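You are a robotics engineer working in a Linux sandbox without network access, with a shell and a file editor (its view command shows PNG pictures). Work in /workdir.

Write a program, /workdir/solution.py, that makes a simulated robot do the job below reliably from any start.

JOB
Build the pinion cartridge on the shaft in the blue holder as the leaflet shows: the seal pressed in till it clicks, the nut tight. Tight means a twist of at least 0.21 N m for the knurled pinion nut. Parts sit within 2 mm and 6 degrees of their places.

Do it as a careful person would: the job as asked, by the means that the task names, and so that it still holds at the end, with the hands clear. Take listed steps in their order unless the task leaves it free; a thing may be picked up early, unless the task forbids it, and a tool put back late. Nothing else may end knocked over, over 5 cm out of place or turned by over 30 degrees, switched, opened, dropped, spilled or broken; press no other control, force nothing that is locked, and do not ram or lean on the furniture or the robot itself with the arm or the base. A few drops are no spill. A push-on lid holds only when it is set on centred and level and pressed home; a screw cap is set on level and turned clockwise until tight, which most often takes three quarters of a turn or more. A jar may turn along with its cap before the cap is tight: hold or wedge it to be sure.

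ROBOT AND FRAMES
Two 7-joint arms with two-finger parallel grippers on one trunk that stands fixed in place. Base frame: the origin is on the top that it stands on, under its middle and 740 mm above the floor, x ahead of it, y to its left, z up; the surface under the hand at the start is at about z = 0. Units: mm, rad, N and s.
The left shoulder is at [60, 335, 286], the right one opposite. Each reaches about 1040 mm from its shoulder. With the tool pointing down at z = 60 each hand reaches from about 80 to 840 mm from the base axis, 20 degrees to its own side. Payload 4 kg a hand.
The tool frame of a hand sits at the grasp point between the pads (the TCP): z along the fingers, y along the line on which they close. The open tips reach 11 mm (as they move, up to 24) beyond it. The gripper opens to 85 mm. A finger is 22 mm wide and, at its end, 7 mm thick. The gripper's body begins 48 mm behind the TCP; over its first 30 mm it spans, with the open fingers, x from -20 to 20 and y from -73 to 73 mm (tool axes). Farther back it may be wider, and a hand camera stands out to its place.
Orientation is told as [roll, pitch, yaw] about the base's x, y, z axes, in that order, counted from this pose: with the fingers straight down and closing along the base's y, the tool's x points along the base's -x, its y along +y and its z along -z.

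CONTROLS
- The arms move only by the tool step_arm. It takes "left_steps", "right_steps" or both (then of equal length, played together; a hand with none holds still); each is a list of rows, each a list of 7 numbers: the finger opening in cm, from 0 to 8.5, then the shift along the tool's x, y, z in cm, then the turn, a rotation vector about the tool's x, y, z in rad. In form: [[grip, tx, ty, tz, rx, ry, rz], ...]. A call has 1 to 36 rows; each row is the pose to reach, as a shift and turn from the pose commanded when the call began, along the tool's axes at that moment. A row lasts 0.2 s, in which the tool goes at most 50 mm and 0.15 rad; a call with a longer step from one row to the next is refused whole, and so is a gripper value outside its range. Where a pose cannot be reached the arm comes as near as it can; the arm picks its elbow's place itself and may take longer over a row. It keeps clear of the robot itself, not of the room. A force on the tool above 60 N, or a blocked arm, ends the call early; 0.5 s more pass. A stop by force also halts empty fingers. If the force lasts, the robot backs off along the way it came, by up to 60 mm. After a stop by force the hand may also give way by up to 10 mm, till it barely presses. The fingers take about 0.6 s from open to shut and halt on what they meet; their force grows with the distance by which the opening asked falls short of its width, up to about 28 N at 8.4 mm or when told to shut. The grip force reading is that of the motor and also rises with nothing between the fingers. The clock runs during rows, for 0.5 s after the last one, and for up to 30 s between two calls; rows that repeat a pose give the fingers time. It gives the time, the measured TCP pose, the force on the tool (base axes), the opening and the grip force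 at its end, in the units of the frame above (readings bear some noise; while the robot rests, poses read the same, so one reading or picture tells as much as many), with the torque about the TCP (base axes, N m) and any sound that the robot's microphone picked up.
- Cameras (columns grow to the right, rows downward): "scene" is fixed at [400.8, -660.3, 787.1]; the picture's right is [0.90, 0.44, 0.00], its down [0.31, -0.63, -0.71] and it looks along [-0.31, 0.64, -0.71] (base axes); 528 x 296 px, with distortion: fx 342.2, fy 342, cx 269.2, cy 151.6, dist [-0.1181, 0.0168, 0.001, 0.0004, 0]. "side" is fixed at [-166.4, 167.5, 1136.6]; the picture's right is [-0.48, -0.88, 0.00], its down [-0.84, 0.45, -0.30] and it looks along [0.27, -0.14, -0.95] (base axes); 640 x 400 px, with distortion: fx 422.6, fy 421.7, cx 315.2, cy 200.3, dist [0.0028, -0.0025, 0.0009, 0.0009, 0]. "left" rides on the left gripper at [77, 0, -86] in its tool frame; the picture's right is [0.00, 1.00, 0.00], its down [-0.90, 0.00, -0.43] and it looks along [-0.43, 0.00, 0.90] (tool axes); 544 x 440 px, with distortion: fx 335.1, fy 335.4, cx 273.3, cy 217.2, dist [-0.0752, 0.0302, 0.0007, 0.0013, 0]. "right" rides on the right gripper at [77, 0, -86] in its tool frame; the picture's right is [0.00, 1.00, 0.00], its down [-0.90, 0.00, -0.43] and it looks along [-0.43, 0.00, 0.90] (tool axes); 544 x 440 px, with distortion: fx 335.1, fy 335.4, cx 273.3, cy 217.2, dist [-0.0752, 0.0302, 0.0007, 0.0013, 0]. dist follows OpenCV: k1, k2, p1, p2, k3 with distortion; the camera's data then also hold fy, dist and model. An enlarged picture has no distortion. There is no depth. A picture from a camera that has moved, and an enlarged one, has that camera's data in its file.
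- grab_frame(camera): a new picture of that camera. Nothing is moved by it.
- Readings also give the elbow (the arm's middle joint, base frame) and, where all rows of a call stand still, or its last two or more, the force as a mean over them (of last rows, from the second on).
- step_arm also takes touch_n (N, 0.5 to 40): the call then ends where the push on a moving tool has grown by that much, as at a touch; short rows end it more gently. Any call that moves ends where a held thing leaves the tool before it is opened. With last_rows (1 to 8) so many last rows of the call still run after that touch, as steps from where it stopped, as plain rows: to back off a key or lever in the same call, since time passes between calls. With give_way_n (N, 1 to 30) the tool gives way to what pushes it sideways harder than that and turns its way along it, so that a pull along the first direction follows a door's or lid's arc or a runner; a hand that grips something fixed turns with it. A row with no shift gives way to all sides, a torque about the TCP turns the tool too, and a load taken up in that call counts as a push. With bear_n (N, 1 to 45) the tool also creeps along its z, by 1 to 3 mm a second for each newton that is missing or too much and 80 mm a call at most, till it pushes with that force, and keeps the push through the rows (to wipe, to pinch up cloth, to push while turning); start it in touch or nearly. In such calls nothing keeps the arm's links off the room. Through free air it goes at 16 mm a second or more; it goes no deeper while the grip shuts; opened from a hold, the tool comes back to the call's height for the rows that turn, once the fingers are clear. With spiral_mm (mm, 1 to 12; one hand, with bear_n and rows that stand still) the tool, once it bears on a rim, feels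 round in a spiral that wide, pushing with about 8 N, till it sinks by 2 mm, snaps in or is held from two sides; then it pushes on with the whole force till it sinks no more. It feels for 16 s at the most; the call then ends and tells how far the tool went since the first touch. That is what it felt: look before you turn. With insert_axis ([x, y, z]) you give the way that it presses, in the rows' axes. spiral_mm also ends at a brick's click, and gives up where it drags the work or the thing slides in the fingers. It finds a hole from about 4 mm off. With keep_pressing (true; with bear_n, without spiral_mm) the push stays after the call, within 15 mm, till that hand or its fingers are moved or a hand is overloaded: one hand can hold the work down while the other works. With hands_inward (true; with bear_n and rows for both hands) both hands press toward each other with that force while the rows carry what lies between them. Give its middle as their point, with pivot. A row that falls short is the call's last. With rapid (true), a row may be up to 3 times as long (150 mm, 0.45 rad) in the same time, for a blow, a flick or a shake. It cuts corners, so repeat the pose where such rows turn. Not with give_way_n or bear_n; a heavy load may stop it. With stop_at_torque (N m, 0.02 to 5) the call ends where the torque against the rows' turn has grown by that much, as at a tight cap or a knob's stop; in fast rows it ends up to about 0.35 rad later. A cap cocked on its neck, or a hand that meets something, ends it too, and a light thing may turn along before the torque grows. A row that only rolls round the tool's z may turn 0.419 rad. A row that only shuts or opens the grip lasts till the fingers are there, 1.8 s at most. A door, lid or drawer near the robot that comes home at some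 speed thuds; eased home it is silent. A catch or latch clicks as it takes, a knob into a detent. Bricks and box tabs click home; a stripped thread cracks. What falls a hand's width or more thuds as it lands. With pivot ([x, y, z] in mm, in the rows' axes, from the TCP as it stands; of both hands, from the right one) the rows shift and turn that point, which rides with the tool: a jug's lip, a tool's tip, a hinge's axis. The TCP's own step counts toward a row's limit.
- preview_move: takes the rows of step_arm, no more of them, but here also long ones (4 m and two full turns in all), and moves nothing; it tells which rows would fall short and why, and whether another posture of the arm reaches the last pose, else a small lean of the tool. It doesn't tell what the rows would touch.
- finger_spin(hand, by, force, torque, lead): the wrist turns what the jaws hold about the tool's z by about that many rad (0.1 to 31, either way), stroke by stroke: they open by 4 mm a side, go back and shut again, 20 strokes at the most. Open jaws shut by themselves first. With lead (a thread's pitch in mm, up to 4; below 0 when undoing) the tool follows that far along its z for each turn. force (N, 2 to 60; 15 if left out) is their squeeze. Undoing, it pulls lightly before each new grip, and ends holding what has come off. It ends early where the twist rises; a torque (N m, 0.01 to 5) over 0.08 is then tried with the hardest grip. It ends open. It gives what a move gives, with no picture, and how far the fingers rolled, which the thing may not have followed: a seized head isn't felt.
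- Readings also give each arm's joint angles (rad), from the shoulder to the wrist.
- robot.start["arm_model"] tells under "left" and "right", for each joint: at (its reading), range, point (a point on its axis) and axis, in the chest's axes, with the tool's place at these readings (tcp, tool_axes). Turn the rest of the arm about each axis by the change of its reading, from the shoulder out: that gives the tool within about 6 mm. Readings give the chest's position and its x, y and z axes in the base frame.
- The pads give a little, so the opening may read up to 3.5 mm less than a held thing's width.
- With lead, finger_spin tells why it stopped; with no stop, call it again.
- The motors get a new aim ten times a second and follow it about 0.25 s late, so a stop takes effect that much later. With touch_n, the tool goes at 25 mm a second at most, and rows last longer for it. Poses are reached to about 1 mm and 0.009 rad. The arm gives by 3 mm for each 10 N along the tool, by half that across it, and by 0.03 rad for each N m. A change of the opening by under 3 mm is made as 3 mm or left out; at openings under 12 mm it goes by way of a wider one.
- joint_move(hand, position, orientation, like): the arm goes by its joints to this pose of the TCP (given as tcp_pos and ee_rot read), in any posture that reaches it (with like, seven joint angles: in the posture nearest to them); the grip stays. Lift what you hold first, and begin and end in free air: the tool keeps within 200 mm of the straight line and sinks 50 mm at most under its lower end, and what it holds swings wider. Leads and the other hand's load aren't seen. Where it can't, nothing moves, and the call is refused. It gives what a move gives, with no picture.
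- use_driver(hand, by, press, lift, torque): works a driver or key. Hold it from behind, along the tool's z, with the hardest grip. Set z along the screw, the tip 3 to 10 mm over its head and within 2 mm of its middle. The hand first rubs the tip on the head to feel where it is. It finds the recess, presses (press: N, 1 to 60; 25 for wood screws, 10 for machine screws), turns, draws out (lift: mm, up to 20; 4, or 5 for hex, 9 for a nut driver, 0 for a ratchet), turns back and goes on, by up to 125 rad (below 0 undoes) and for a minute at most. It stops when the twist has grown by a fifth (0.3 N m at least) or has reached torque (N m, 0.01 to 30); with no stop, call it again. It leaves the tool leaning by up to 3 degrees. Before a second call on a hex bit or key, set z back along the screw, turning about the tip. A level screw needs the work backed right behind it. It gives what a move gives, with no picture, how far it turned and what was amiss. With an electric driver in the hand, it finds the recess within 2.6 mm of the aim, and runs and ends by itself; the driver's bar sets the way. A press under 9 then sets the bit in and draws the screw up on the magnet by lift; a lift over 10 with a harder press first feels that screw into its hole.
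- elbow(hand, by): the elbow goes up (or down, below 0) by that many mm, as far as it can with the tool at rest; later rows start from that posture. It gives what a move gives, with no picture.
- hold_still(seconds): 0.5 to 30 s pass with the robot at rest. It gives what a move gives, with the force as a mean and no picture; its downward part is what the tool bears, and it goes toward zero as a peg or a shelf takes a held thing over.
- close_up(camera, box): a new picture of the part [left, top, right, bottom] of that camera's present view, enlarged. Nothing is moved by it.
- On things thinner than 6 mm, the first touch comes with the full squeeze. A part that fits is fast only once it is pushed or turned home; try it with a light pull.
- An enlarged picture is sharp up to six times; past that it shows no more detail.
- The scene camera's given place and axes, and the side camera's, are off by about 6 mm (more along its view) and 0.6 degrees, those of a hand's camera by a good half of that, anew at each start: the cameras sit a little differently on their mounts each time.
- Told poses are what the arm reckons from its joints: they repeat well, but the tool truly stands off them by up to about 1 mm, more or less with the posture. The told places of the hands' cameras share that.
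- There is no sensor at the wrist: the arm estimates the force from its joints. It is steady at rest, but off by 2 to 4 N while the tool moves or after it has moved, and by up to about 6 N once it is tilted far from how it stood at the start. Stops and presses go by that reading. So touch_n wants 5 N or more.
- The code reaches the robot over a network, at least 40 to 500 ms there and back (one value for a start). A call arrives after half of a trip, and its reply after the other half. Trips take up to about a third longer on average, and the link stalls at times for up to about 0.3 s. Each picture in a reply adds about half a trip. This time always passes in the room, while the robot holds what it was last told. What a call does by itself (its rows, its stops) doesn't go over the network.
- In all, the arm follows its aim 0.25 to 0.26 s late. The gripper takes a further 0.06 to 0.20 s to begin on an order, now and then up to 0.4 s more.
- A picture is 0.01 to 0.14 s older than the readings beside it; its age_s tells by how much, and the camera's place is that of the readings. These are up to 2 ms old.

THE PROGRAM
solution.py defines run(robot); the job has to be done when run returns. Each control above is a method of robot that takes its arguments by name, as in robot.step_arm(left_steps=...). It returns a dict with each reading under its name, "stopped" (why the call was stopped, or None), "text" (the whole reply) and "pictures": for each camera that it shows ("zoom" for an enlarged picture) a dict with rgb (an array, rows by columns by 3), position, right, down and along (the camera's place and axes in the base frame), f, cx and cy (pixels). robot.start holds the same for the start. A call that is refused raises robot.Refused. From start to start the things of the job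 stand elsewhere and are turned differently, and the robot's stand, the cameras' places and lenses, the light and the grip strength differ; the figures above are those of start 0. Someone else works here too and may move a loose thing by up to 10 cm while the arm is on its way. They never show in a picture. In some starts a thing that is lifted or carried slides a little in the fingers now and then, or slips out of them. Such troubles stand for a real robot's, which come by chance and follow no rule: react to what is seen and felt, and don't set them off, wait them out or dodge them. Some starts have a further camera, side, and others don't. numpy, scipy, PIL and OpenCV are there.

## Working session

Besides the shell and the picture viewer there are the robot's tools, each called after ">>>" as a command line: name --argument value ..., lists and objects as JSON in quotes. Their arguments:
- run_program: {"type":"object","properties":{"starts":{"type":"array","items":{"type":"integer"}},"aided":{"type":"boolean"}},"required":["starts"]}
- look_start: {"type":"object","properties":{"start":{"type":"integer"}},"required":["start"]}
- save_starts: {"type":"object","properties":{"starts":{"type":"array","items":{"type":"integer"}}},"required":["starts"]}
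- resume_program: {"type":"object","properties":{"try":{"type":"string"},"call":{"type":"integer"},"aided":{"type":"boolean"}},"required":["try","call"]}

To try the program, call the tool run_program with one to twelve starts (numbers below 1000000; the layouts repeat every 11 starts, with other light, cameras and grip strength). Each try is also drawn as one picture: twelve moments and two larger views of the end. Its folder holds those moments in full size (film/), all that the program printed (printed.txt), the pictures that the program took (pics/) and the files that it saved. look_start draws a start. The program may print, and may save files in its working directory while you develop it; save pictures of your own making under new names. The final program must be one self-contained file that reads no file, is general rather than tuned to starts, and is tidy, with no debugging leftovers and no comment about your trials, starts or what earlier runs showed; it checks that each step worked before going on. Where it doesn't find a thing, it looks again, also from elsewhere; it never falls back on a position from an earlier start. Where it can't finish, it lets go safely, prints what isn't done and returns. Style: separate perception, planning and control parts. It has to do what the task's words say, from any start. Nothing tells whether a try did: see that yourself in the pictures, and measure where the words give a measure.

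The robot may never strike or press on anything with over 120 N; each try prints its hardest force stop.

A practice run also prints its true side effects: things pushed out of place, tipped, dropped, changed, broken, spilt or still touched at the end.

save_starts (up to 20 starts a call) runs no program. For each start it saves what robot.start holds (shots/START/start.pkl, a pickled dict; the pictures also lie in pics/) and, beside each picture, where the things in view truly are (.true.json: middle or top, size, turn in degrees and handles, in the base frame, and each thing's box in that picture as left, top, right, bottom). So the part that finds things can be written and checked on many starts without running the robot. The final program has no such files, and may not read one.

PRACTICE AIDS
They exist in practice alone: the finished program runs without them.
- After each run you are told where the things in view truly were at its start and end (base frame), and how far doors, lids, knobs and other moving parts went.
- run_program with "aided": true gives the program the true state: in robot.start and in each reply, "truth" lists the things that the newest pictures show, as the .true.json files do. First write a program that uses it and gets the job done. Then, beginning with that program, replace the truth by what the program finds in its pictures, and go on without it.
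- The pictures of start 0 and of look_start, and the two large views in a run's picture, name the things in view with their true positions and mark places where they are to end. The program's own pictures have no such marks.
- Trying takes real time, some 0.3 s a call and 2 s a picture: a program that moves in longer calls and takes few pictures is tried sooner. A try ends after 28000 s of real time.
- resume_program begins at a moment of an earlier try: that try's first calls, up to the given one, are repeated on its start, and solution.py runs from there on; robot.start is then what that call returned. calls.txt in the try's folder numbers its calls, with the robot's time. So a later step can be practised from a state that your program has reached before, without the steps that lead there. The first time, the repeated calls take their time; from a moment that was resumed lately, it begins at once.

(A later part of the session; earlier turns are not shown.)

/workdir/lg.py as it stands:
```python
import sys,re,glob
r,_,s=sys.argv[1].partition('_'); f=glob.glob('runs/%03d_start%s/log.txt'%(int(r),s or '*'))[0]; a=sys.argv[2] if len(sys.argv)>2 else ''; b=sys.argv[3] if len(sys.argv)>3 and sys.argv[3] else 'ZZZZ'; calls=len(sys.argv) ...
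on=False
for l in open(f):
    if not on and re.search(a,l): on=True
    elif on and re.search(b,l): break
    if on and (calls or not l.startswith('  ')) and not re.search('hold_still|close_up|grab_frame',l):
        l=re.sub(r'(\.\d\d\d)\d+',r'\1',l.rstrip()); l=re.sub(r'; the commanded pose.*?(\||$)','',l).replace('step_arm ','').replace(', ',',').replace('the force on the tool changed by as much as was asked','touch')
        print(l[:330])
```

```bash
cd /workdir && python3 lg.py 35_125 'DONE press the seal' 'DONE fit the drive' c | cut -c1-200 | head -40; python3 lg.py 35_125 'DONE fit the brass' 'DONE fit the large bearing cone' c | cut -c1-200 | head -36; grep -h "^held" runs/035_*/log.txt | python3 -c "
import sys,re,numpy as np
a=np.array([[float(x) for x in re.findall(r'-?\d+\.?\d*',l)[:6]] for l in sys.stdin]); print(len(a)); print(a[(np.abs(a[:,:3]).max(1)>1.8)|(np.abs(a[:,3:5]).max(1)>1.5)])"
```

```text
===== DONE press the seal in ck 11 call 359 t 543.1 cpu 35
   360 left  t 545.0 [174.3,-334.8,195.1] [0.0,0.523,0.785] F [-0.9,0.6,0.6] w 69.9 0.1
   361 joint_move left  t 549.8 [230.6,-511.8,88.3] [0.002,0.522,1.749] F [-1.0,1.0,-0.4] w 69.9 0.1
pick left 1.745 0.524 0.882 [1.36,1.24,-0.0,0.55,-0.02,0.83,0.04]
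    truth 363 [[228.0,-523.0,13.0],-82.0,0,[0.0,25.0]]
loose [228.59,-520.98,-0.46] 0.728 [0.579,0.870]
   364 left  t 552.4 [227.5,-513.7,55.5] [0.002,0.522,1.749] F [-0.9,0.8,0.5] w 69.9 0.0
   365 left {'touch_n': 6.0} t 554.0 [227.5,-513.8,35.5] [0.002,0.522,1.749] F [-1.3,0.1,1.8] w 69.9 0.1
    truth 367 [[228.0,-523.0,13.0],-82.0,0,[0.0,25.0]]
loose [228.49,-521.09,-0.04] 0.759 [0.589,0.930]
   368 left  t 557.0 [227.3,-513.9,36.2] [0.0,0.522,1.749] F [-1.3,0.4,1.7] w 55.9 39.7
   369 left  t 559.1 [227.6,-513.4,50.1] [0.002,0.52,1.749] F [-1.4,0.3,-2.5] w 55.9 39.7
   370 left  t 561.2 [231.1,-511.4,89.1] [0.002,0.522,1.749] F [-1.9,-1.0,-2.4] w 55.9 40.0
   371 joint_move left  t 563.4 [234.2,-484.8,105.8] [-0.003,0.522,1.594] F [-1.2,-0.7,-0.1] w 38.0 0.0 stopped (left hand): the held thing left the tool
TROUBLE fit the drive flange the drive flange slipped out of the fingers
   372 left  t 564.7 [234.2,-485.5,107.2] [-0.007,0.531,1.595] F [-0.9,-0.5,-0.8] w 69.9 0.0
   373 left  t 566.2 [234.2,-484.2,196.4] [-0.005,0.525,1.597] F [-1.1,-0.7,-0.2] w 69.9 0.0
   374 left  t 568.0 [234.4,-484.4,196.6] [-0.005,0.527,1.597] F [-0.8,-0.6,0.1] w 85.1 0.1
   375 joint_move left  t 569.3 [186.8,-451.8,271.1] [0.0,0.489,1.648] F [-1.7,-2.2,-0.3] w 85.1 0.1
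    truth 377 [[235.0,-501.0,13.0],-91.0,0,[0.0,25.0]]
survey left [190.66,-480.13,391.14] None
    truth 378 [[235.0,-501.0,13.0],-91.0,0,[0.0,25.0]]
recognise [236.7,-498.88,0.0] drive flange 0.772 [0.589,0.980] -2.276
   379 left  t 574.5 [187.1,-452.0,270.8] [0.002,0.487,1.648] F [-1.3,-2.3,-0.1] w 69.9 0.1
   380 joint_move left  t 576.4 [234.8,-491.0,89.1] [-0.002,0.523,1.746] F [-1.9,-0.7,1.3] w 69.9 0.2
pick left 1.745 0.524 0.729 [1.35,1.16,-0.0,0.72,-0.03,0.74,0.06]
    truth 382 [[235.0,-501.0,13.0],-91.0,0,[0.0,25.0]]
loose [236.05,-498.41,-0.46] 0.728 [0.600,0.860]
   383 left  t 579.0 [234.5,-491.5,55.4] [-0.002,0.523,1.746] F [-0.5,0.4,0.0] w 69.9 0.1
   384 left {'touch_n': 6.0} t 580.7 [235.1,-490.8,35.3] [-0.002,0.523,1.746] F [-2.1,-0.6,1.0] w 69.9 0.0
    truth 386 [[235.0,-501.0,13.0],-91.0,0,[0.0,25.0]]
loose [236.08,-498.63,-0.1] 0.777 [0.639,0.920]
   387 left  t 583.7 [235.0,-490.7,35.8] [0.0,0.522,1.745] F [-2.2,0.4,1.5] w 54.5 39.9
   388 left  t 585.8 [234.8,-491.3,51.1] [-0.001,0.522,1.745] F [-0.8,0.0,-2.5] w 54.5 40.0
   389 left  t 587.9 [235.2,-491.0,89.1] [-0.001,0.522,1.745] F [-0.6,-0.9,-3.5] w 54.5 39.6
   390 joint_move left  t 592.7 [185.8,-324.7,250.8] [-0.003,0.525,0.716] F [-2.0,-1.3,-1.3] w 54.1 40.3
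   391 joint_move left  t 593.9 [185.9,-324.7,200.8] [-0.004,0.525,0.717] F [-1.5,-0.8,-2.7] w 54.1 39.9
mount 6.999 0.478 [1.16,0.82,-0.0,1.09,-0.56,1.13,1.49]
   392 left  t 595.8 [185.4,-325.3,176.4] [-0.002,0.525,0.716] F [-1.1,0.3,0.1] w 54.1 40.4
    truth 394 [[178.0,-332.0,153.0],-153.0,4,[138.0,167.0]]
===== DONE fit the brass shim ck 2 call 80 t 114.8 cpu 19
   81 left  t 117.0 [188.2,-323.0,195.4] [0.0,0.524,0.786] F [-1.7,-0.2,0.7] w 51.5 0.1
   82 joint_move left  t 123.1 [317.1,-243.0,190.6] [0.073,0.185,2.363] F [-1.7,-1.4,-1.3] w 51.5 0.1
   83 joint_move left  t 125.1 [145.8,-228.2,83.1] [0.002,0.038,2.438] F [1.8,-0.7,-0.6] w 51.5 0.0
pick left 2.443 0.035 2.236 [1.43,0.8,-0.0,1.4,0.03,0.92,-0.75]
    truth 85 [[140.0,-233.0,8.0],-102.0,0,[0.0,16.0]]
loose [141.67,-231.72,1.48] 0.965 [0.990,0.970,0.930]
   86 left  t 127.6 [140.6,-230.6,49.6] [0.0,0.037,2.44] F [-0.1,-0.3,0.8] w 51.5 0.1
   87 left {'touch_n': 6.0} t 129.5 [140.5,-230.8,25.8] [0.0,0.035,2.44] F [-0.6,-1.3,1.1] w 51.5 0.1
    truth 89 [[140.0,-233.0,8.0],-102.0,0,[0.0,16.0]]
loose [141.22,-232.03,1.48] 0.943 [0.980,0.949,0.899]
   90 left  t 132.2 [140.7,-231.3,27.7] [0.002,0.037,2.44] F [-0.7,-1.3,3.2] w 42.1 41.0
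   91 left  t 134.3 [140.7,-230.6,41.6] [0.0,0.035,2.44] F [-0.9,-1.7,-2.7] w 41.6 39.7
   92 left  t 136.3 [145.2,-229.1,83.3] [0.0,0.035,2.44] F [-0.9,-1.3,-2.7] w 41.6 39.9
   93 joint_move right  t 139.5 [358.2,-328.1,659.4] [-0.386,-0.305,0.932] F [-0.2,-0.2,-1.4] w 85.1 0.0
   94 joint_move left  t 141.4 [309.3,-238.2,292.0] [-0.024,0.26,2.346] F [0.2,-0.9,-4.1] w 41.6 40.0
   95 joint_move left  t 143.5 [184.9,-327.3,194.5] [-0.009,0.037,1.843] F [-0.3,-0.7,-1.3] w 25.5 0.0 stopped (left hand): the held thing left the tool
TROUBLE fit the large bearing cone the large bearing cone slipped out of the fingers
   96 left  t 144.9 [184.9,-327.3,194.3] [-0.007,0.037,1.843] F [-0.3,-0.7,-1.2] w 51.5 0.1
   97 left  t 146.5 [184.9,-327.3,194.2] [-0.007,0.037,1.843] F [-0.3,-0.6,-1.3] w 85.1 0.1
   98 joint_move left  t 147.9 [278.1,-329.4,191.8] [0.136,0.083,1.918] F [-0.4,-1.0,-0.4] w 85.1 0.0
   99 joint_move left  t 153.3 [178.1,-330.9,185.1] [-0.002,0.524,0.527] F [-0.7,-0.1,0.1] w 85.1 0.1
    truth 101 [[180.0,-330.0,47.0],-135.0,0,[39.0,55.0]]
on shaft [(np.float32(0.65),[-0.1,0.2,1.0])]
inspect large bearing cone [-0.08,0.21,0.99] 0.647 tip [181.93,-329.13,132.0] 29.75 0.301
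   102 left  t 155.7 [178.1,-330.8,195.2] [-0.002,0.524,0.525] F [-1.0,-0.7,-1.1] w 85.1 0.0
346
[[ 0.3   -0.21  -1.92   0.12   0.17   0.504]
 [ 0.08  -0.32  -3.48   0.28  -0.12   0.473]
 [ 0.04   0.16  -3.77   0.2    0.1    0.631]
 [ 0.22   0.22  -3.8    0.1   -0.18   0.696]
 [ 0.02   0.38  -3.92   0.14  -0.2    0.701]
 [ 0.23  -0.21  -3.3    0.13   0.28   0.49 ]
 [ 0.33  -0.29  -2.71   0.28  -0.31   0.813]
 [ 0.31  -0.29  -2.8    0.23  -0.28   0.824]
 [ 0.42  -0.37  -2.72   0.33  -0.3    0.798]
 [ 0.35  -0.47  -2.85  -0.11  -0.35   0.656]
 [ 0.18  -0.12  -2.07  -0.05   0.03   0.565]
 [-0.43   0.09  -0.9   -0.89   1.78   0.869]
 [-0.39   0.09  -0.71  -0.99   1.66   0.862]
 [-0.1   -0.08  -6.15  -0.29  -0.01   0.827]
 [-0.22  -0.11  -6.21  -0.21  -0.07   0.815]
 [-0.09  -0.05  -6.3   -0.19  -0.04   0.834]
 [-0.17  -0.24  -6.75  -0.1   -0.17   0.82 ]
 [-0.12  -0.07  -6.17  -0.2   -0.03   0.839]
 [-0.05  -0.13  -6.78  -0.05  -0.18   0.636]
 [-7.99   1.93  -4.58  -0.02   0.03   0.367]
 [ 0.1    0.13  -2.41   0.07  -0.15   0.45 ]
 [-0.46  -0.32  -3.97  -0.02   0.32   0.454]
 [-1.18  -0.46  -1.92  -0.4    0.54   0.901]
 [-1.18  -0.46  -1.94  -0.4    0.51   0.918]
 [-2.64   1.6   -4.28   0.09   0.03   0.355]
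 [-0.    -0.03  -2.77   0.04  -0.11   0.37 ]]
```

```bash
cd /workdir && wc -l src/*.py && cat src/parts.py src/bench.py
```

```text
   111 src/bench.py
   177 src/control.py
   100 src/dbg.py
   112 src/exp1.py
    31 src/exp10.py
    56 src/exp2.py
    42 src/exp3.py
    47 src/exp4.py
     8 src/exp5.py
    18 src/exp6.py
     7 src/exp7.py
    37 src/exp8.py
    51 src/exp9.py
   292 src/job.py
   106 src/kin.py
    80 src/parts.py
   239 src/plan.py
   157 src/scout.py
   124 src/tactics.py
   286 src/vision.py
  2081 total
from dataclasses import dataclass, replace


@dataclass(frozen=True, eq=False)
class Part:
    """A turned part, in mm. Rings, tints and holes are placed by their radius and their height above its foot."""
    name: str
    radius: float
    height: float
    width: float            # across the place where it is gripped
    hold: float             # height from which the pads touch it
    seat: float             # height of its foot above the bench once it is set on
    ledge: float            # height above which the finger tips have to stay on the way there
    rings: tuple            # circular edges that show from above
    tints: tuple            # colours that show from above
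    holes: tuple = ()       # circle of six bolt holes, and the radius of each
    shelf: float = 0.0      # height of the rib on which it is laid out
    bite: float = 4.0       # how far the lower corners of the leaning pads reach below hold
    play: float = 14.0      # how much wider the fingers open to get round it
    squeeze: float = 18.0
    leans: tuple = (30, 26, 34, 38)     # of the fingers, the best first: at 30 degrees the camera looks down the bore
    hover: float = 138.0    # height of its foot while it is centred on the shaft's tip
    gate: float = 0.0       # height of its foot where the shaft becomes a close fit
    likeness: float = 0.55  # least score of its edges in place, where those of other parts look much the same

    def __hash__(self):
        return hash(self.name)

    def __eq__(self, other):
        return isinstance(other, Part) and self.name == other.name

    @property
    def opening(self):
        return self.width + self.play

    def lying_flat(self):
        """A thin part as it is taken from the bare bench: upright, with the finger tips just pressing on the bench."""
        return replace(self, hold=-1.5, bite=0.5, leans=(0,))


THIN_LEANS = (30, 26, 34, 38, 18, 44, 10)
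# The large cone's taper squeezes out of leaning pads, so it is taken low down and nearly upright.
UPRIGHT_LEANS = (2, 6, 10, 13, 16, 20, -2, -6, -10)

SHIM = Part('brass shim', radius=19, height=1, width=38, hold=-2, seat=38, ledge=38,
            rings=((12.9, 1), (18.9, 1)), tints=((16, 1, 'brass'),),
            shelf=15, leans=THIN_LEANS, gate=70, likeness=0.33)
LARGE_CONE = Part('large bearing cone', radius=25, height=16, width=43.3, hold=4.2, seat=39, ledge=65,
                  rings=((13.54, 16), (16.58, 16), (19.4, 14)), tints=((15, 16, 'grey'), (18.4, 14, 'brass')),
                  bite=1.2, play=8, leans=UPRIGHT_LEANS, hover=121, gate=70, likeness=0.45)
LARGE_CUP = Part('large bearing cup', radius=26, height=13, width=52, hold=6, seat=42, ledge=38,
                 rings=((19.97, 13), (25.03, 13)), tints=((22.5, 13, 'grey'),), likeness=0.6)
SLEEVE = Part('spacer sleeve', radius=16.5, height=22, width=33, hold=10, seat=55, ledge=55,
              rings=((13.68, 22), (16.2, 22)), tints=((14.8, 22, 'grey'),), likeness=0.63)
CAGE = Part('bearing cage', radius=41, height=59, width=59, hold=42, seat=44, ledge=52,
            rings=((26.2, 59), (29.4, 59)), tints=((27.8, 59, 'grey'), (24, 40, 'red')), holes=(36, 8, 3.25))
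SMALL_CUP = Part('small bearing cup', radius=23.5, height=12, width=47, hold=7.5, seat=78, ledge=103,
                 rings=((20.6, 12), (22.85, 12)), tints=((21.7, 12, 'grey'),), likeness=0.47)
SMALL_CONE = Part('small bearing cone', radius=22.6, height=15.5, width=45, hold=10.5, seat=77, ledge=103,
                  rings=((11, 15.7), (22.6, 15.7)), tints=((14, 15, 'grey'),), gate=115, likeness=0.58)
SLINGER = Part('oil slinger', radius=21, height=2, width=42, hold=-1.5, seat=92.7, ledge=103,
               rings=((10.38, 2), (20.85, 2)), tints=((15.5, 2, 'grey'),),
               shelf=15, leans=THIN_LEANS, gate=115, likeness=0.45)
SEAL = Part('oil seal', radius=28, height=13, width=56, hold=8, seat=97, ledge=103,
            rings=((20, 10), (28, 10)), tints=((24, 10, 'green'),), squeeze=13)
FLANGE = Part('drive flange', radius=28, height=25, width=56, hold=17, seat=94, ledge=105,
              rings=((10.45, 25), (27.75, 25)), tints=((15, 25, 'grey'),), holes=(22.1, 25, 3.15), likeness=0.52)
WASHER = Part('washer', radius=15, height=3, width=30, hold=-1, seat=119, ledge=119,
              rings=((7.8, 3), (14.7, 3)), tints=((11, 3, 'grey'),), shelf=15, leans=THIN_LEANS)
NUT = Part('nut', radius=16, height=16, width=32, hold=7, seat=129.5, ledge=122,
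           rings=((7.26, 16), (15.1, 16)), tints=((11, 16, 'brass'),))
LEAFLET_ORDER = (SHIM, LARGE_CONE, LARGE_CUP, SLEEVE, CAGE, SMALL_CUP, SMALL_CONE, SLINGER, SEAL, FLANGE, WASHER, NUT)

SHAFT_TOP = 132.0
SHAFT_STEPS = ((7, 132), (10, 116), (12.5, 71))     # radius and top of the thread, the splines and the journal
TIP_RINGS = ((5.6, 0.0),)
SPLINE_RIDGE = (9.2, 116.0)
HOLDER_SIDE = 100.0
NUT_PITCH = 1.5
NUT_TIGHT = 121.5
from scipy.spatial import Delaunay
from plan import *
from parts import *

ALL_YAWS = np.radians(np.arange(-180, 180, 15))
FINE_YAWS = np.radians(np.arange(-180, 180, 10))


class Bench:
    """What is known of the work: where the shaft stands, what is on it, and where the loose parts lie."""

    def __init__(self, planner):
        self.planner = planner
        self.tip = None
        self.phase = 0.0
        self.holder_yaw = 0.0
        self.places = {}
        self.first_places = {}
        self.last_places = {}
        self.fitted = []

    @property
    def axis(self):
        return self.tip * [1, 1, 0]

    def note_holder(self, middle, yaw):
        self.tip, self.holder_yaw = np.append(middle, SHAFT_TOP), yaw
        self.planner.allow(middle + [[-330, -420], [330, 420]])
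        self.update()

    def note(self, part, foot):
        self.places[part] = self.last_places[part] = foot
        self.first_places.setdefault(part, foot)
        self.update()

    def forget(self, part):
        self.places.pop(part, None)
        self.update()

    def forget_around(self, point):
        """Doubt the places of the parts near this point."""
        for part, foot in list(self.places.items()):
            if np.hypot(*(foot - point)[:2]) < 130:
                self.forget(part)

    def note_tip(self, seen):
        if seen.match > 0.55:
            self.tip = np.append(seen.foot[:2], SHAFT_TOP)

    def may_be_on_shaft(self, part):
        last = self.last_places.get(part)
        return part not in self.places and last is not None and np.hypot(*(last - self.tip)[:2]) < 30

    def close_survey(self):
        """With the parts found, the arms may go low between them."""
        xs = [foot[0] for foot in self.places.values()] + [self.tip[0]]
        self.planner.strip = np.array([min(xs) - 70, max(xs) + 70])
        self.planner.floor = 0.0

    def may_hold_part(self, point):
        return self.tip is None or 40 < np.hypot(*(point - self.tip)[:2]) < 560

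    def likelihood(self, spots, parts):
        """How likely each spot is to hold what is missing: in front of the robot, round the holder, where it was."""
        if self.tip is None:
            return np.exp(-(((spots[:, :2] - (160, 0)) / (110, 450)) ** 2).sum(1))
        around = 1 / (1 + (np.abs((spots - self.tip)[:, :2] / (200, 350)) ** 6).sum(1)) ** 2
        return sum(0.05 * around + 1 / (1 + (np.hypot(*(spots - self.last_places[part])[:, :2].T) / 120) ** 8)
                   if part in self.last_places else around for part in parts)

    def rib_posts(self):
        return np.array([(*foot[:2], 30, 0, part.shelf)
                         for part, foot in self.first_places.items() if part.shelf]).reshape(-1, 5)

    def board_yaws(self):
        """Turns of the tool at which the fingers close across the ribs, that is, along the board."""
        ribs = self.rib_posts()[:, :2]
        if len(ribs) < 2:
            return FINE_YAWS
        x, y = np.linalg.svd(ribs - ribs.mean(0))[2][0]
        return np.arctan2(y, x) + np.radians([side + turn for side in (90, 270) for turn in (-20, -10, 0, 10, 20)])

    def posts(self, without=None):
        """The loose parts, as upright posts."""
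        return np.array([(*foot[:2], part.radius, 0, foot[2] + part.height)
                         for part, foot in self.places.items() if part != without]).reshape(-1, 5)

    def shaft_posts(self):
        return np.array([(*self.tip[:2], radius, 0, top) for radius, top in SHAFT_STEPS])

    def free_spots(self, part, near):
        """Bare spots among the laid-out parts with room for this one, the nearest first."""
        corners = np.array([foot[:2] for foot in self.first_places.values()])
        spots = np.mgrid[-200:201:25, -350:351:25, 0:1].reshape(3, -1).T + self.axis
        posts = np.vstack([self.posts(without=part), self.rib_posts(), self.planner.tower, self.planner.fixed_posts])
        spots = spots[(Delaunay(corners).find_simplex(spots[:, :2]) >= 0)
                      & (post_gap(spots, posts).min(1) > part.radius + 22)]
        return spots[np.argsort(np.linalg.norm(spots - near, axis=1))]

    def update(self):
        """Tell the planner what stands on the bench."""
        self.planner.things = np.vstack([self.posts(), self.rib_posts()])
        if self.tip is None:
            return
        holder = np.array([(0, 0, 50, 0, 9), (0, 0, 38, 0, 42)] + [
            (sx * x, sy * y, r, 0, top) for sx in (-1, 1) for sy in (-1, 1)
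            for x, y, r, top in ((41, 41, 11, 12), (36, 22, 15, 9), (22, 36, 15, 9))], float)
        holder[:, :2] = holder[:, :2] @ rot(self.holder_yaw * UP)[:2, :2].T + self.tip[:2]
        stack = [(*self.tip[:2], part.width / 2, 0, part.seat + part.height) for part in self.fitted]
        stack += [(*self.tip[:2], CAGE.radius, 0, 53)] * (CAGE in self.fitted)
        self.planner.tower = np.vstack([holder, self.shaft_posts()] + stack)
```

```bash
cd /workdir && cat src/plan.py src/tactics.py
```

```text
from dataclasses import dataclass, replace
from scipy.sparse.csgraph import dijkstra
from kin import *

# Balls (x, y, z, radius) in the tool frame that enclose the wrist, the gripper's body and its cameras.
HAND_BALLS = np.array([
    (0, 0, -310, 52), (0, 0, -265, 46), (0, 0, -220, 45), (0, 0, -175, 45), (0, 0, -135, 42),
    (0, 0, -105, 38), (0, 0, -72, 24), (64, -30, -148, 24), (64, 0, -148, 26), (64, 30, -148, 24),
    (85, 0, -97, 21), (58, 0, -112, 14), (-40, 0, -100, 30)], float)
# The trunk as upright posts (x, y, radius, bottom, top) and its leaning mast as balls.
TRUNK_POSTS = np.array([(0, 0, 52, 0, 65), (0, 0, 34, 0, 104), (44, 0, 30, 76, 104), (-42, 0, 30, 76, 104),
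                        (-85, 0, 38, 76, 120)], float)
MAST_BALLS = np.vstack([np.linspace((0, 0, 110, 27), (-161, 0, 715, 30), 20), (-114, 0, 818, 95)])
CAMERA_PLACE = np.array([77., 0., -86.])
CAMERA_PITCH = np.radians(25.5)
PAD_HALF_WIDTH = 11.0
NO_POSTS = np.zeros((0, 5))


def tip_reach(opening):
    """How far the finger tips stand out beyond the TCP at this opening."""
    return np.interp(opening, [20, 30, 40, 50, 60, 70, 85], [24.1, 23.6, 22.5, 21.0, 19.0, 16.2, 11.0])


def hand_balls(opening, load=None):
    """The hand with its fingers at this opening, and a load (radius, depth below the tips) if any."""
    half, tip = opening / 2, tip_reach(opening)
    finger = np.array([(0, 26 + half / 2, -62, 24), (0, half + 13, tip - 46, 19)] + [
        (x, half + y, tip - z, r) for x, y, z, r in
        ((-5, 5, 20, 9), (5, 5, 20, 9), (-6.5, 3.5, 6, 6), (6.5, 3.5, 6, 6))])
    balls = [HAND_BALLS, finger, finger * [1, -1, 1, 1]]
    if load is not None:
        radius, depth = load
        balls.append([((radius - 8) * np.cos(a), (radius - 8) * np.sin(a), tip + depth - 6, 10)
                      for a in np.arange(10) * np.pi / 5])
    return np.vstack(balls)


def parked(roll):
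    """Postures with the hand well above the bench, facing all ways."""
    shapes = ((0.15, 1.65, 1.34), (-0.1, 1.45, 1.79), (0.35, 1.3, 1.49), (-0.15, 0.9, 1.9), (0.15, 0.4, 0.5))
    return np.array([(turn, a, 0, b, 0, c, np.clip(roll, -2.6, 2.6))
                     for turn in np.radians(np.arange(-160, 161, 20)) for a, b, c in shapes])


def post_gap(points, posts):
    """Distance of points (..., 3) from each upright post."""
    across = np.hypot(points[..., None, 0] - posts[:, 0], points[..., None, 1] - posts[:, 1]) - posts[:, 2]
    along = np.maximum(posts[:, 3] - points[..., None, 2], points[..., None, 2] - posts[:, 4])
    return np.hypot(np.maximum(across, 0), np.maximum(along, 0)) + np.minimum(np.maximum(across, along), 0)


def ball_gap(points, balls):
    square = (points ** 2).sum(-1)[..., None] - 2 * points @ balls[:, :3].T + (balls[:, :3] ** 2).sum(1)
    return np.sqrt(np.maximum(square, 0)) - balls[:, 3]


@dataclass
class Stance:
    """A way for one hand to do something: the tool's place and axes and the arm's posture at each waypoint."""
    hand: str
    yaw: float
    lean: float
    points: np.ndarray
    turns: np.ndarray
    postures: np.ndarray
    cost: float


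class Planner:
    """Chooses postures and joint paths that keep clear of the robot, the work and the room."""

    def __init__(self, start):
        self.arms = {h: Kinematics(start['arm_model'][h], start['chest position']) for h in HANDS}
        self.posture = {h: np.array(start[h + '_joint angles']) for h in HANDS}
        self.fixed_posts = np.vstack([TRUNK_POSTS] + [(*k.shoulder[:2], 48, 0, 290) for k in self.arms.values()])
        self.random = np.random.default_rng(0)
        self.things = NO_POSTS
        self.tower = NO_POSTS
        self.whim = 0.0          # weight of chance in the choice of stances, raised to try a step another way
        self.missed = []         # postures to which no way was found
        self.floor = 140.0
        self.strip = np.array([0., 300.])
        self.room = np.array([[-60., -450.], [480., 450.]])
        for hand in HANDS:
            centres, radii = self.balls(hand, self.posture[hand], hand_balls(85))
            self.allow(centres[0, :, :2] - radii[:, None] - 30)
            self.allow(centres[0, :, :2] + radii[:, None] + 30)

    def allow(self, points):
        """Widen the floor area within which the arms may move."""
        points = np.vstack([self.room, points])
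        self.room = np.array([points.min(0), points.max(0)])

    def balls(self, hand, q, shape):
        places, _, tcp, axes = self.arms[hand].forward(q)
        share = np.linspace(0, 1, 7)[:, None]
        upper = places[:, 1, None] + share * (places[:, 3] - places[:, 1])[:, None]
        fore = places[:, 3, None] + share[1:-1] * (places[:, 5] - places[:, 3])[:, None]
        tool = tcp[:, None] + shape[:, :3] @ axes.transpose(0, 2, 1)
        radii = np.concatenate([[56, 52, 47, 47, 47, 47, 56, 50, 45, 45, 45, 48], shape[:, 3]])
        return np.concatenate([upper, fore, tool], 1), radii

    def body(self, hand, q):
        centres, radii = self.balls(hand, q, hand_balls(85))
        return np.column_stack([centres.reshape(-1, 3), np.tile(radii, len(centres))])

    def gap(self, hand, q, shape, posts, others=None, table=False):
        """Least clearance of each posture; others are further balls, such as the other arm."""
        centres, radii = self.balls(hand, q, shape)
        other = self.arms[HANDS[hand == 'left']]
        balls = np.vstack([MAST_BALLS, (*other.shoulder, 58)] + ([] if others is None else [others]))
        gaps = np.minimum(ball_gap(centres, balls).min(-1), (self.room[1] - centres[..., :2]).min(-1))
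        gaps = np.minimum(gaps, (centres[..., :2] - self.room[0]).min(-1))
        # The leaflet's stand may rise beyond the parts, on either side of the bench.
        beyond = np.maximum(centres[..., 0] - self.strip[1], self.strip[0] - centres[..., 0])
        gaps = np.minimum(gaps, np.maximum(0.45 * centres[..., 2] - 0.89 * beyond, centres[..., 2] - 270))
        low = slice(7, None)
        gaps[:, low] = np.minimum(gaps[:, low], post_gap(centres[:, low], np.vstack([self.fixed_posts, posts])).min(-1))
        own = np.linalg.norm(centres[:, 12:, None] - centres[:, None, :5], axis=-1) - radii[:5]
        gaps[:, 12:] = np.minimum(gaps[:, 12:], own.min(-1))
        if table:
            gaps = np.minimum(gaps, centres[..., 2] - self.floor)
        return (gaps - radii).min(1)

    def sees(self, eyes, targets, posts):
        """Whether the lines from the eyes to the targets pass the robot's fixed parts and these posts."""
        line = eyes[:, None] + np.linspace(0, 1, 25)[:, None] * (targets - eyes)[:, None]
        return np.minimum(post_gap(line, np.vstack([self.fixed_posts, posts])).min((1, 2)),
                          ball_gap(line, MAST_BALLS).min((1, 2)))

    def stances(self, hand, yaws, leans, waypoints, shape, posts, penalty=None):
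        """Workable stances, cheapest first; waypoints(axes, leans) gives the TCP's places and the tool's axes."""
        kin = self.arms[hand]
        yaws, leans = (a.ravel() for a in np.meshgrid(yaws, leans))
        axes = rot(yaws[:, None] * UP) @ TOOL_DOWN @ rot(leans[:, None] * [0, 1, 0])
        points, turns = waypoints(axes[:, None], leans[:, None])
        turns = np.broadcast_to(turns, points.shape + (3,))
        extra = self.whim * self.random.random(len(yaws)) + (0 if penalty is None else penalty(leans))
        pick, swivel, wrist = (a.ravel() for a in np.meshgrid(
            np.arange(len(yaws)), np.radians([0, -20, 20, -45, 45]), [0, 1]))
        reach = np.linalg.norm(points - kin.hand * turns[..., 2] - kin.shoulder, axis=-1)
        within = ((reach > 235) & (reach < kin.upper + kin.fore + 5)).all(1)[pick]
        if not within.any():
            return []
        pick, swivel = pick[within], swivel[within]
        q = kin.seeds(points[pick, 0], turns[pick, 0], swivel, wrist[within])
        keep = kin.slack(q) > -0.03
        pick, q, cost = pick[keep], q[keep, None], (extra[pick] + 1.2 * np.abs(swivel))[keep]
        gap = np.full(len(pick), np.inf)
        for k in range(points.shape[1]):
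            if not len(pick):
                return []
            step, miss = kin.solve(q[:, -1], points[pick, k], turns[pick, k], 6)
            gap = np.minimum(gap, self.gap(hand, step, shape, posts))
            keep = (miss < 0.5) & (kin.slack(step) > 0.03) & (step[:, 3] > 0.25) & (gap > 2)
            q = np.concatenate([q, step[:, None]], 1)[keep]
            pick, cost, gap = pick[keep], cost[keep], gap[keep]
        q = q[:, 1:]
        cost = (cost + 8 * np.maximum(0.25 - kin.slack(q).min(1), 0) + 4 * np.maximum(0.7 - q[:, :, 3].min(1), 0)
                + 3 * np.maximum(1 - gap / 20, 0) ** 2 + 2 * np.maximum(0.25 - np.abs(q[:, :, 1::4]).min((1, 2)), 0)
                + 0.7 * (q[:, 0, 5] < 0))
        return [Stance(hand, yaws[pick[i]], leans[pick[i]], points[pick[i]], turns[pick[i]], q[i], cost[i])
                for i in np.argsort(cost)]

    @staticmethod
    def travel(a, b):
        change = np.abs(np.asarray(a) - b)
        return 0.3 * change.max(-1) + 0.15 * change.sum(-1)

    def misses(self, stance):
        return sum(np.abs(stance.postures[0] - posture).max() < 0.2 for posture in self.missed)

    def effort(self, stance):
        """The stance's own cost together with that of the way to it."""
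        return stance.cost + 0.35 * self.travel(stance.postures[0], self.posture[stance.hand]) + 6 * self.misses(stance)

    def route(self, hand, goal, shape, posts):
        """Postures whose straight joins lead clear from the present posture to the goal, or None."""
        kin, start = self.arms[hand], self.posture[hand]
        idle = HANDS[hand == 'left']
        others = self.body(idle, self.posture[idle])

        def gap(q):
            return self.gap(hand, q, shape, posts, others, table=True)
        ends = np.array([start, goal])
        end_gaps = gap(ends)

        def passes(a, b, margin):
            line = np.linspace(a, b, int(np.abs(a - b).max() / 0.04) + 2)
            away = np.abs(line[:, None] - ends).max(-1)
            return (gap(line) >= np.minimum(margin, (end_gaps - 3 + 60 * away).min(1))).all()
        _, _, tcp, axes = kin.forward(ends)
        raised = np.vstack([kin.solve(ends, tcp + rise * UP, axes, 6)[0] for rise in (50, 110, 200)])
        for margin, count in ((25, 0), (25, 150), (12, 500)):
            drawn = start + self.random.random((count, 1)) * (goal - start)
            drawn += self.random.normal(0, 1, (count, 7)) * self.random.uniform(0.1, 0.7, (count, 1))
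            nodes = np.vstack([raised, drawn, parked(ends[:, 6].mean())[:count]])
            nodes = np.vstack([ends, nodes[(kin.slack(nodes) > 0.06) & (nodes[:, 3] > 0.25) & (gap(nodes) > margin)]])
            lengths, checked = self.travel(nodes[:, None], nodes) + 0.2, set()
            for _ in range(400):
                total, before = dijkstra(lengths, indices=0, return_predecessors=True)
                if np.isinf(total[1]):
                    break
                chain = [1]
                while chain[0]:
                    chain.insert(0, before[chain[0]])
                for a, b in zip(chain, chain[1:]):
                    if (a, b) not in checked and not passes(nodes[a], nodes[b], margin):
                        lengths[a, b] = lengths[b, a] = np.inf
                        break
                    checked.add((a, b))
                else:
                    return self.split(hand, nodes[chain])
        return None

    def split(self, hand, nodes):
        """Cut the joins until the tool stays near the straight line between the ends of each."""
        legs = []
        for a, b in zip(nodes, nodes[1:]):
            tcp = self.arms[hand].forward(np.linspace(a, b, 11))[2]
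            bulge = np.linalg.norm(tcp - np.linspace(tcp[0], tcp[-1], 11), axis=1).max()
            direct = bulge < 140 and tcp[:, 2].min() > min(tcp[0, 2], tcp[-1, 2]) - 30
            legs += [b] if direct else self.split(hand, [a, (a + b) / 2, b])
        return legs

    def rests(self, hand, busy):
        """Resting postures of a hand that leave room for the other arm's postures, best first."""
        others = self.body(HANDS[hand == 'left'], busy)
        now = self.posture[hand]
        q = np.vstack([now, parked(now[6])])
        centres, radii = self.balls(hand, q, hand_balls(85))
        apart = (ball_gap(centres[:, 2:], others).min(-1) - radii[2:]).min(1)
        clear = self.gap(hand, q, hand_balls(85), np.vstack([self.things, self.tower]), table=True)
        clear[0] = np.inf
        inward = np.maximum(1 - centres[:, -1, 1] / self.arms[hand].shoulder[1], 0)
        cost = self.travel(q, now) + 6 * np.maximum(1 - apart / 110, 0) ** 2
        cost[1:] += 0.5 + inward[1:] + (centres[1:, -1, 2] > 800)
        return [q[i] for i in np.argsort(cost) if apart[i] > 12 and clear[i] > 20]
from bench import *

LOOK_LEANS = np.radians([30, 26, 34, 38])
SHIFT_LEANS = np.radians([-30, -25, -20, -10, 0, 10, 20, 25, 30, 40])
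SPIN_LEANS = np.radians([0, -3, 3, -5, 5, -7, 7, -10, 10])
SIXTH = np.pi / 3
NUT_FIRST_TURN = 1.1
PRESS_OPENING = 42.0


def hold_offset(axes, leans, part):
    """From the part's foot to the TCP, so that the lower corners of the pads grip it a little past its middle."""
    slope = np.maximum(np.abs(np.tan(leans)), 1e-6)
    past = np.minimum(part.bite / slope, PAD_HALF_WIDTH * np.cos(leans))
    side = np.where(leans >= 0, 1., -1.)[..., None]
    corner = (part.hold - past * slope)[..., None] * UP - side * past[..., None] * unit(axes[..., 0] * [1, 1, 0])
    return corner + side * PAD_HALF_WIDTH * axes[..., 0] - tip_reach(part.width) * axes[..., 2]


class Tactics:
    """Chooses the hand and the stance for each step of the job."""

    def __init__(self, planner, bench):
        self.planner, self.bench = planner, bench

    def upright(self, hand, part, foot, rises, yaws, leans, posts, twists=0):
        """Stances that hold the part level at these heights above foot, turned by twists about its axis."""
        rises, twists = np.broadcast_arrays(rises, twists)

        def waypoints(axes, leans):
            turns = rot(twists[:, None] * UP) @ axes
            return foot + hold_offset(turns, leans + 0 * rises, part) + rises[:, None] * UP, turns
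        return self.planner.stances(hand, yaws, leans, waypoints, hand_balls(part.opening), posts,
                                    lambda leans: 6 * np.abs(leans - np.radians(part.leans[0])))

    def on_bench(self, hand, part, foot, leans):
        """Stances to take or to leave a loose part: above it, half way down, and round it."""
        on_rib = foot[2] > 11
        yaws = self.bench.board_yaws() if on_rib else FINE_YAWS
        posts = np.vstack([self.bench.posts(without=part), self.planner.tower, NO_POSTS if on_rib else self.bench.rib_posts()])
        return self.upright(hand, part, foot, (part.height - part.hold + 45, 15, 0), yaws, leans, posts)

    def on_shaft(self, hand, part, yaws, leans):
        """Stances to bring a part down over the shaft; for the nut, to give it its first turn too."""
        lowest = max(part.seat, part.ledge + part.bite - part.hold)
        posts = np.vstack([self.bench.posts(without=part), self.bench.shaft_posts()])
        twists = (0, 0, -NUT_FIRST_TURN / 2, -NUT_FIRST_TURN) if part is NUT else 0
        rises = (165, 130, 130, 130) if part is NUT else (165, 130, lowest)
        return self.upright(hand, part, self.bench.axis, rises, yaws, leans, posts, twists)

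    def followed(self, firsts, seconds):
        """Those first stances that a second one can follow at the same lean, with the cost of that added."""
        found = []
        for lean in {second.lean for second in seconds}:
            matching = [second for second in seconds if second.lean == lean][:30]
            for first in [first for first in firsts if first.lean == lean][:40]:
                found.append(replace(first, cost=first.cost + min(
                    second.cost + 0.4 * self.planner.travel(first.postures[0], second.postures[0]) for second in matching)))
        return found

    def best_hand(self, options, ready):
        """From one list of stances for each hand, the one with the best stance; ready are the hands already in use."""
        return min(options, key=lambda stances: min(
            (self.planner.effort(stance) + (stance.hand not in ready) for stance in stances), default=np.inf))

    def carry(self, part, foot, ready):
        """One hand's stances to take a part from foot to the shaft."""
        leans = np.radians(part.leans)
        return self.best_hand([self.followed(self.on_bench(hand, part, foot, leans),
                                             self.on_shaft(hand, part, ALL_YAWS, leans)) for hand in HANDS], ready)

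    def shift(self, part, spot, leans, ready):
        """One hand's stances to take a part from where it lies to another spot."""
        return self.best_hand([self.followed(self.on_bench(hand, part, self.bench.places[part], leans),
                                             self.on_bench(hand, part, spot, leans)) for hand in HANDS], ready)

    def relay(self, part, ready):
        """Stances to take a part that is awkward to reach, and a spot for it that is not."""
        for spot in self.bench.free_spots(part, self.bench.places[part])[:60:3]:
            stances = self.carry(part, spot, ready) and self.shift(part, spot, SHIFT_LEANS, ready)
            if stances:
                return stances, spot
        return [], None

    def over_shaft(self, hands, heights, opening):
        """Stances with the finger tips on either side of the shaft at these heights and the camera above it."""
        def waypoints(axes, leans):
            tips = self.bench.axis + np.array(heights)[:, None] * UP
            return tips + PAD_HALF_WIDTH * axes[..., 0] - tip_reach(opening) * axes[..., 2], axes
        posts = np.vstack([self.bench.posts(), self.bench.shaft_posts()])
        return [stance for hand in hands for stance in self.planner.stances(
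            hand, ALL_YAWS, LOOK_LEANS, waypoints, hand_balls(max(opening, PRESS_OPENING)), posts,
            lambda leans: 12 * np.abs(leans - LOOK_LEANS[0]))]

    def round_nut(self, ready):
        """Stances as upright as may be, in which the wrist is free to roll both ways with the nut in the jaws."""
        for sweep in (1.3, 0.8, 0.4):
            rolls = rot(np.array([0, 0, 0.5, 1, 0, -0.5, -1])[:, None] * sweep * UP)
            rises = np.array([175] + [131] * 6)[:, None] * UP

            def waypoints(axes, leans):
                return self.bench.axis + rises - (tip_reach(NUT.width) - 6) * axes[..., 2], axes @ rolls
            stances = [stance for hand in HANDS for stance in self.planner.stances(
                hand, ALL_YAWS, SPIN_LEANS, waypoints, hand_balls(NUT.width + 16), self.bench.posts(),
                lambda leans: 25 * np.abs(leans) + (hand not in ready))]
            if stances:
                return stances
        return []

    def round_tip(self, hand):
        """Stances that show the shaft's tip to the hand's camera from several sides and distances."""
        sights = np.array([(10, 0, 62)] * 4 + [(10, 35, 62), (10, -35, 62), (-10, 0, 125)], float)
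        posts = np.vstack([self.planner.things, self.planner.tower])
        for roll in (0.55, 0.3):
            rolls = rot(np.array([0, roll, 0, -roll, 0, 0, 0])[:, None] * UP)

            def waypoints(axes, leans):
                turns = axes @ rolls
                return self.bench.tip - (turns @ sights[..., None])[..., 0], turns
            stances = self.planner.stances(hand, ALL_YAWS, np.radians([0, 10, 20, 30, 40]), waypoints,
                                           hand_balls(85), posts)
            if stances:
                return stances
        return []
```

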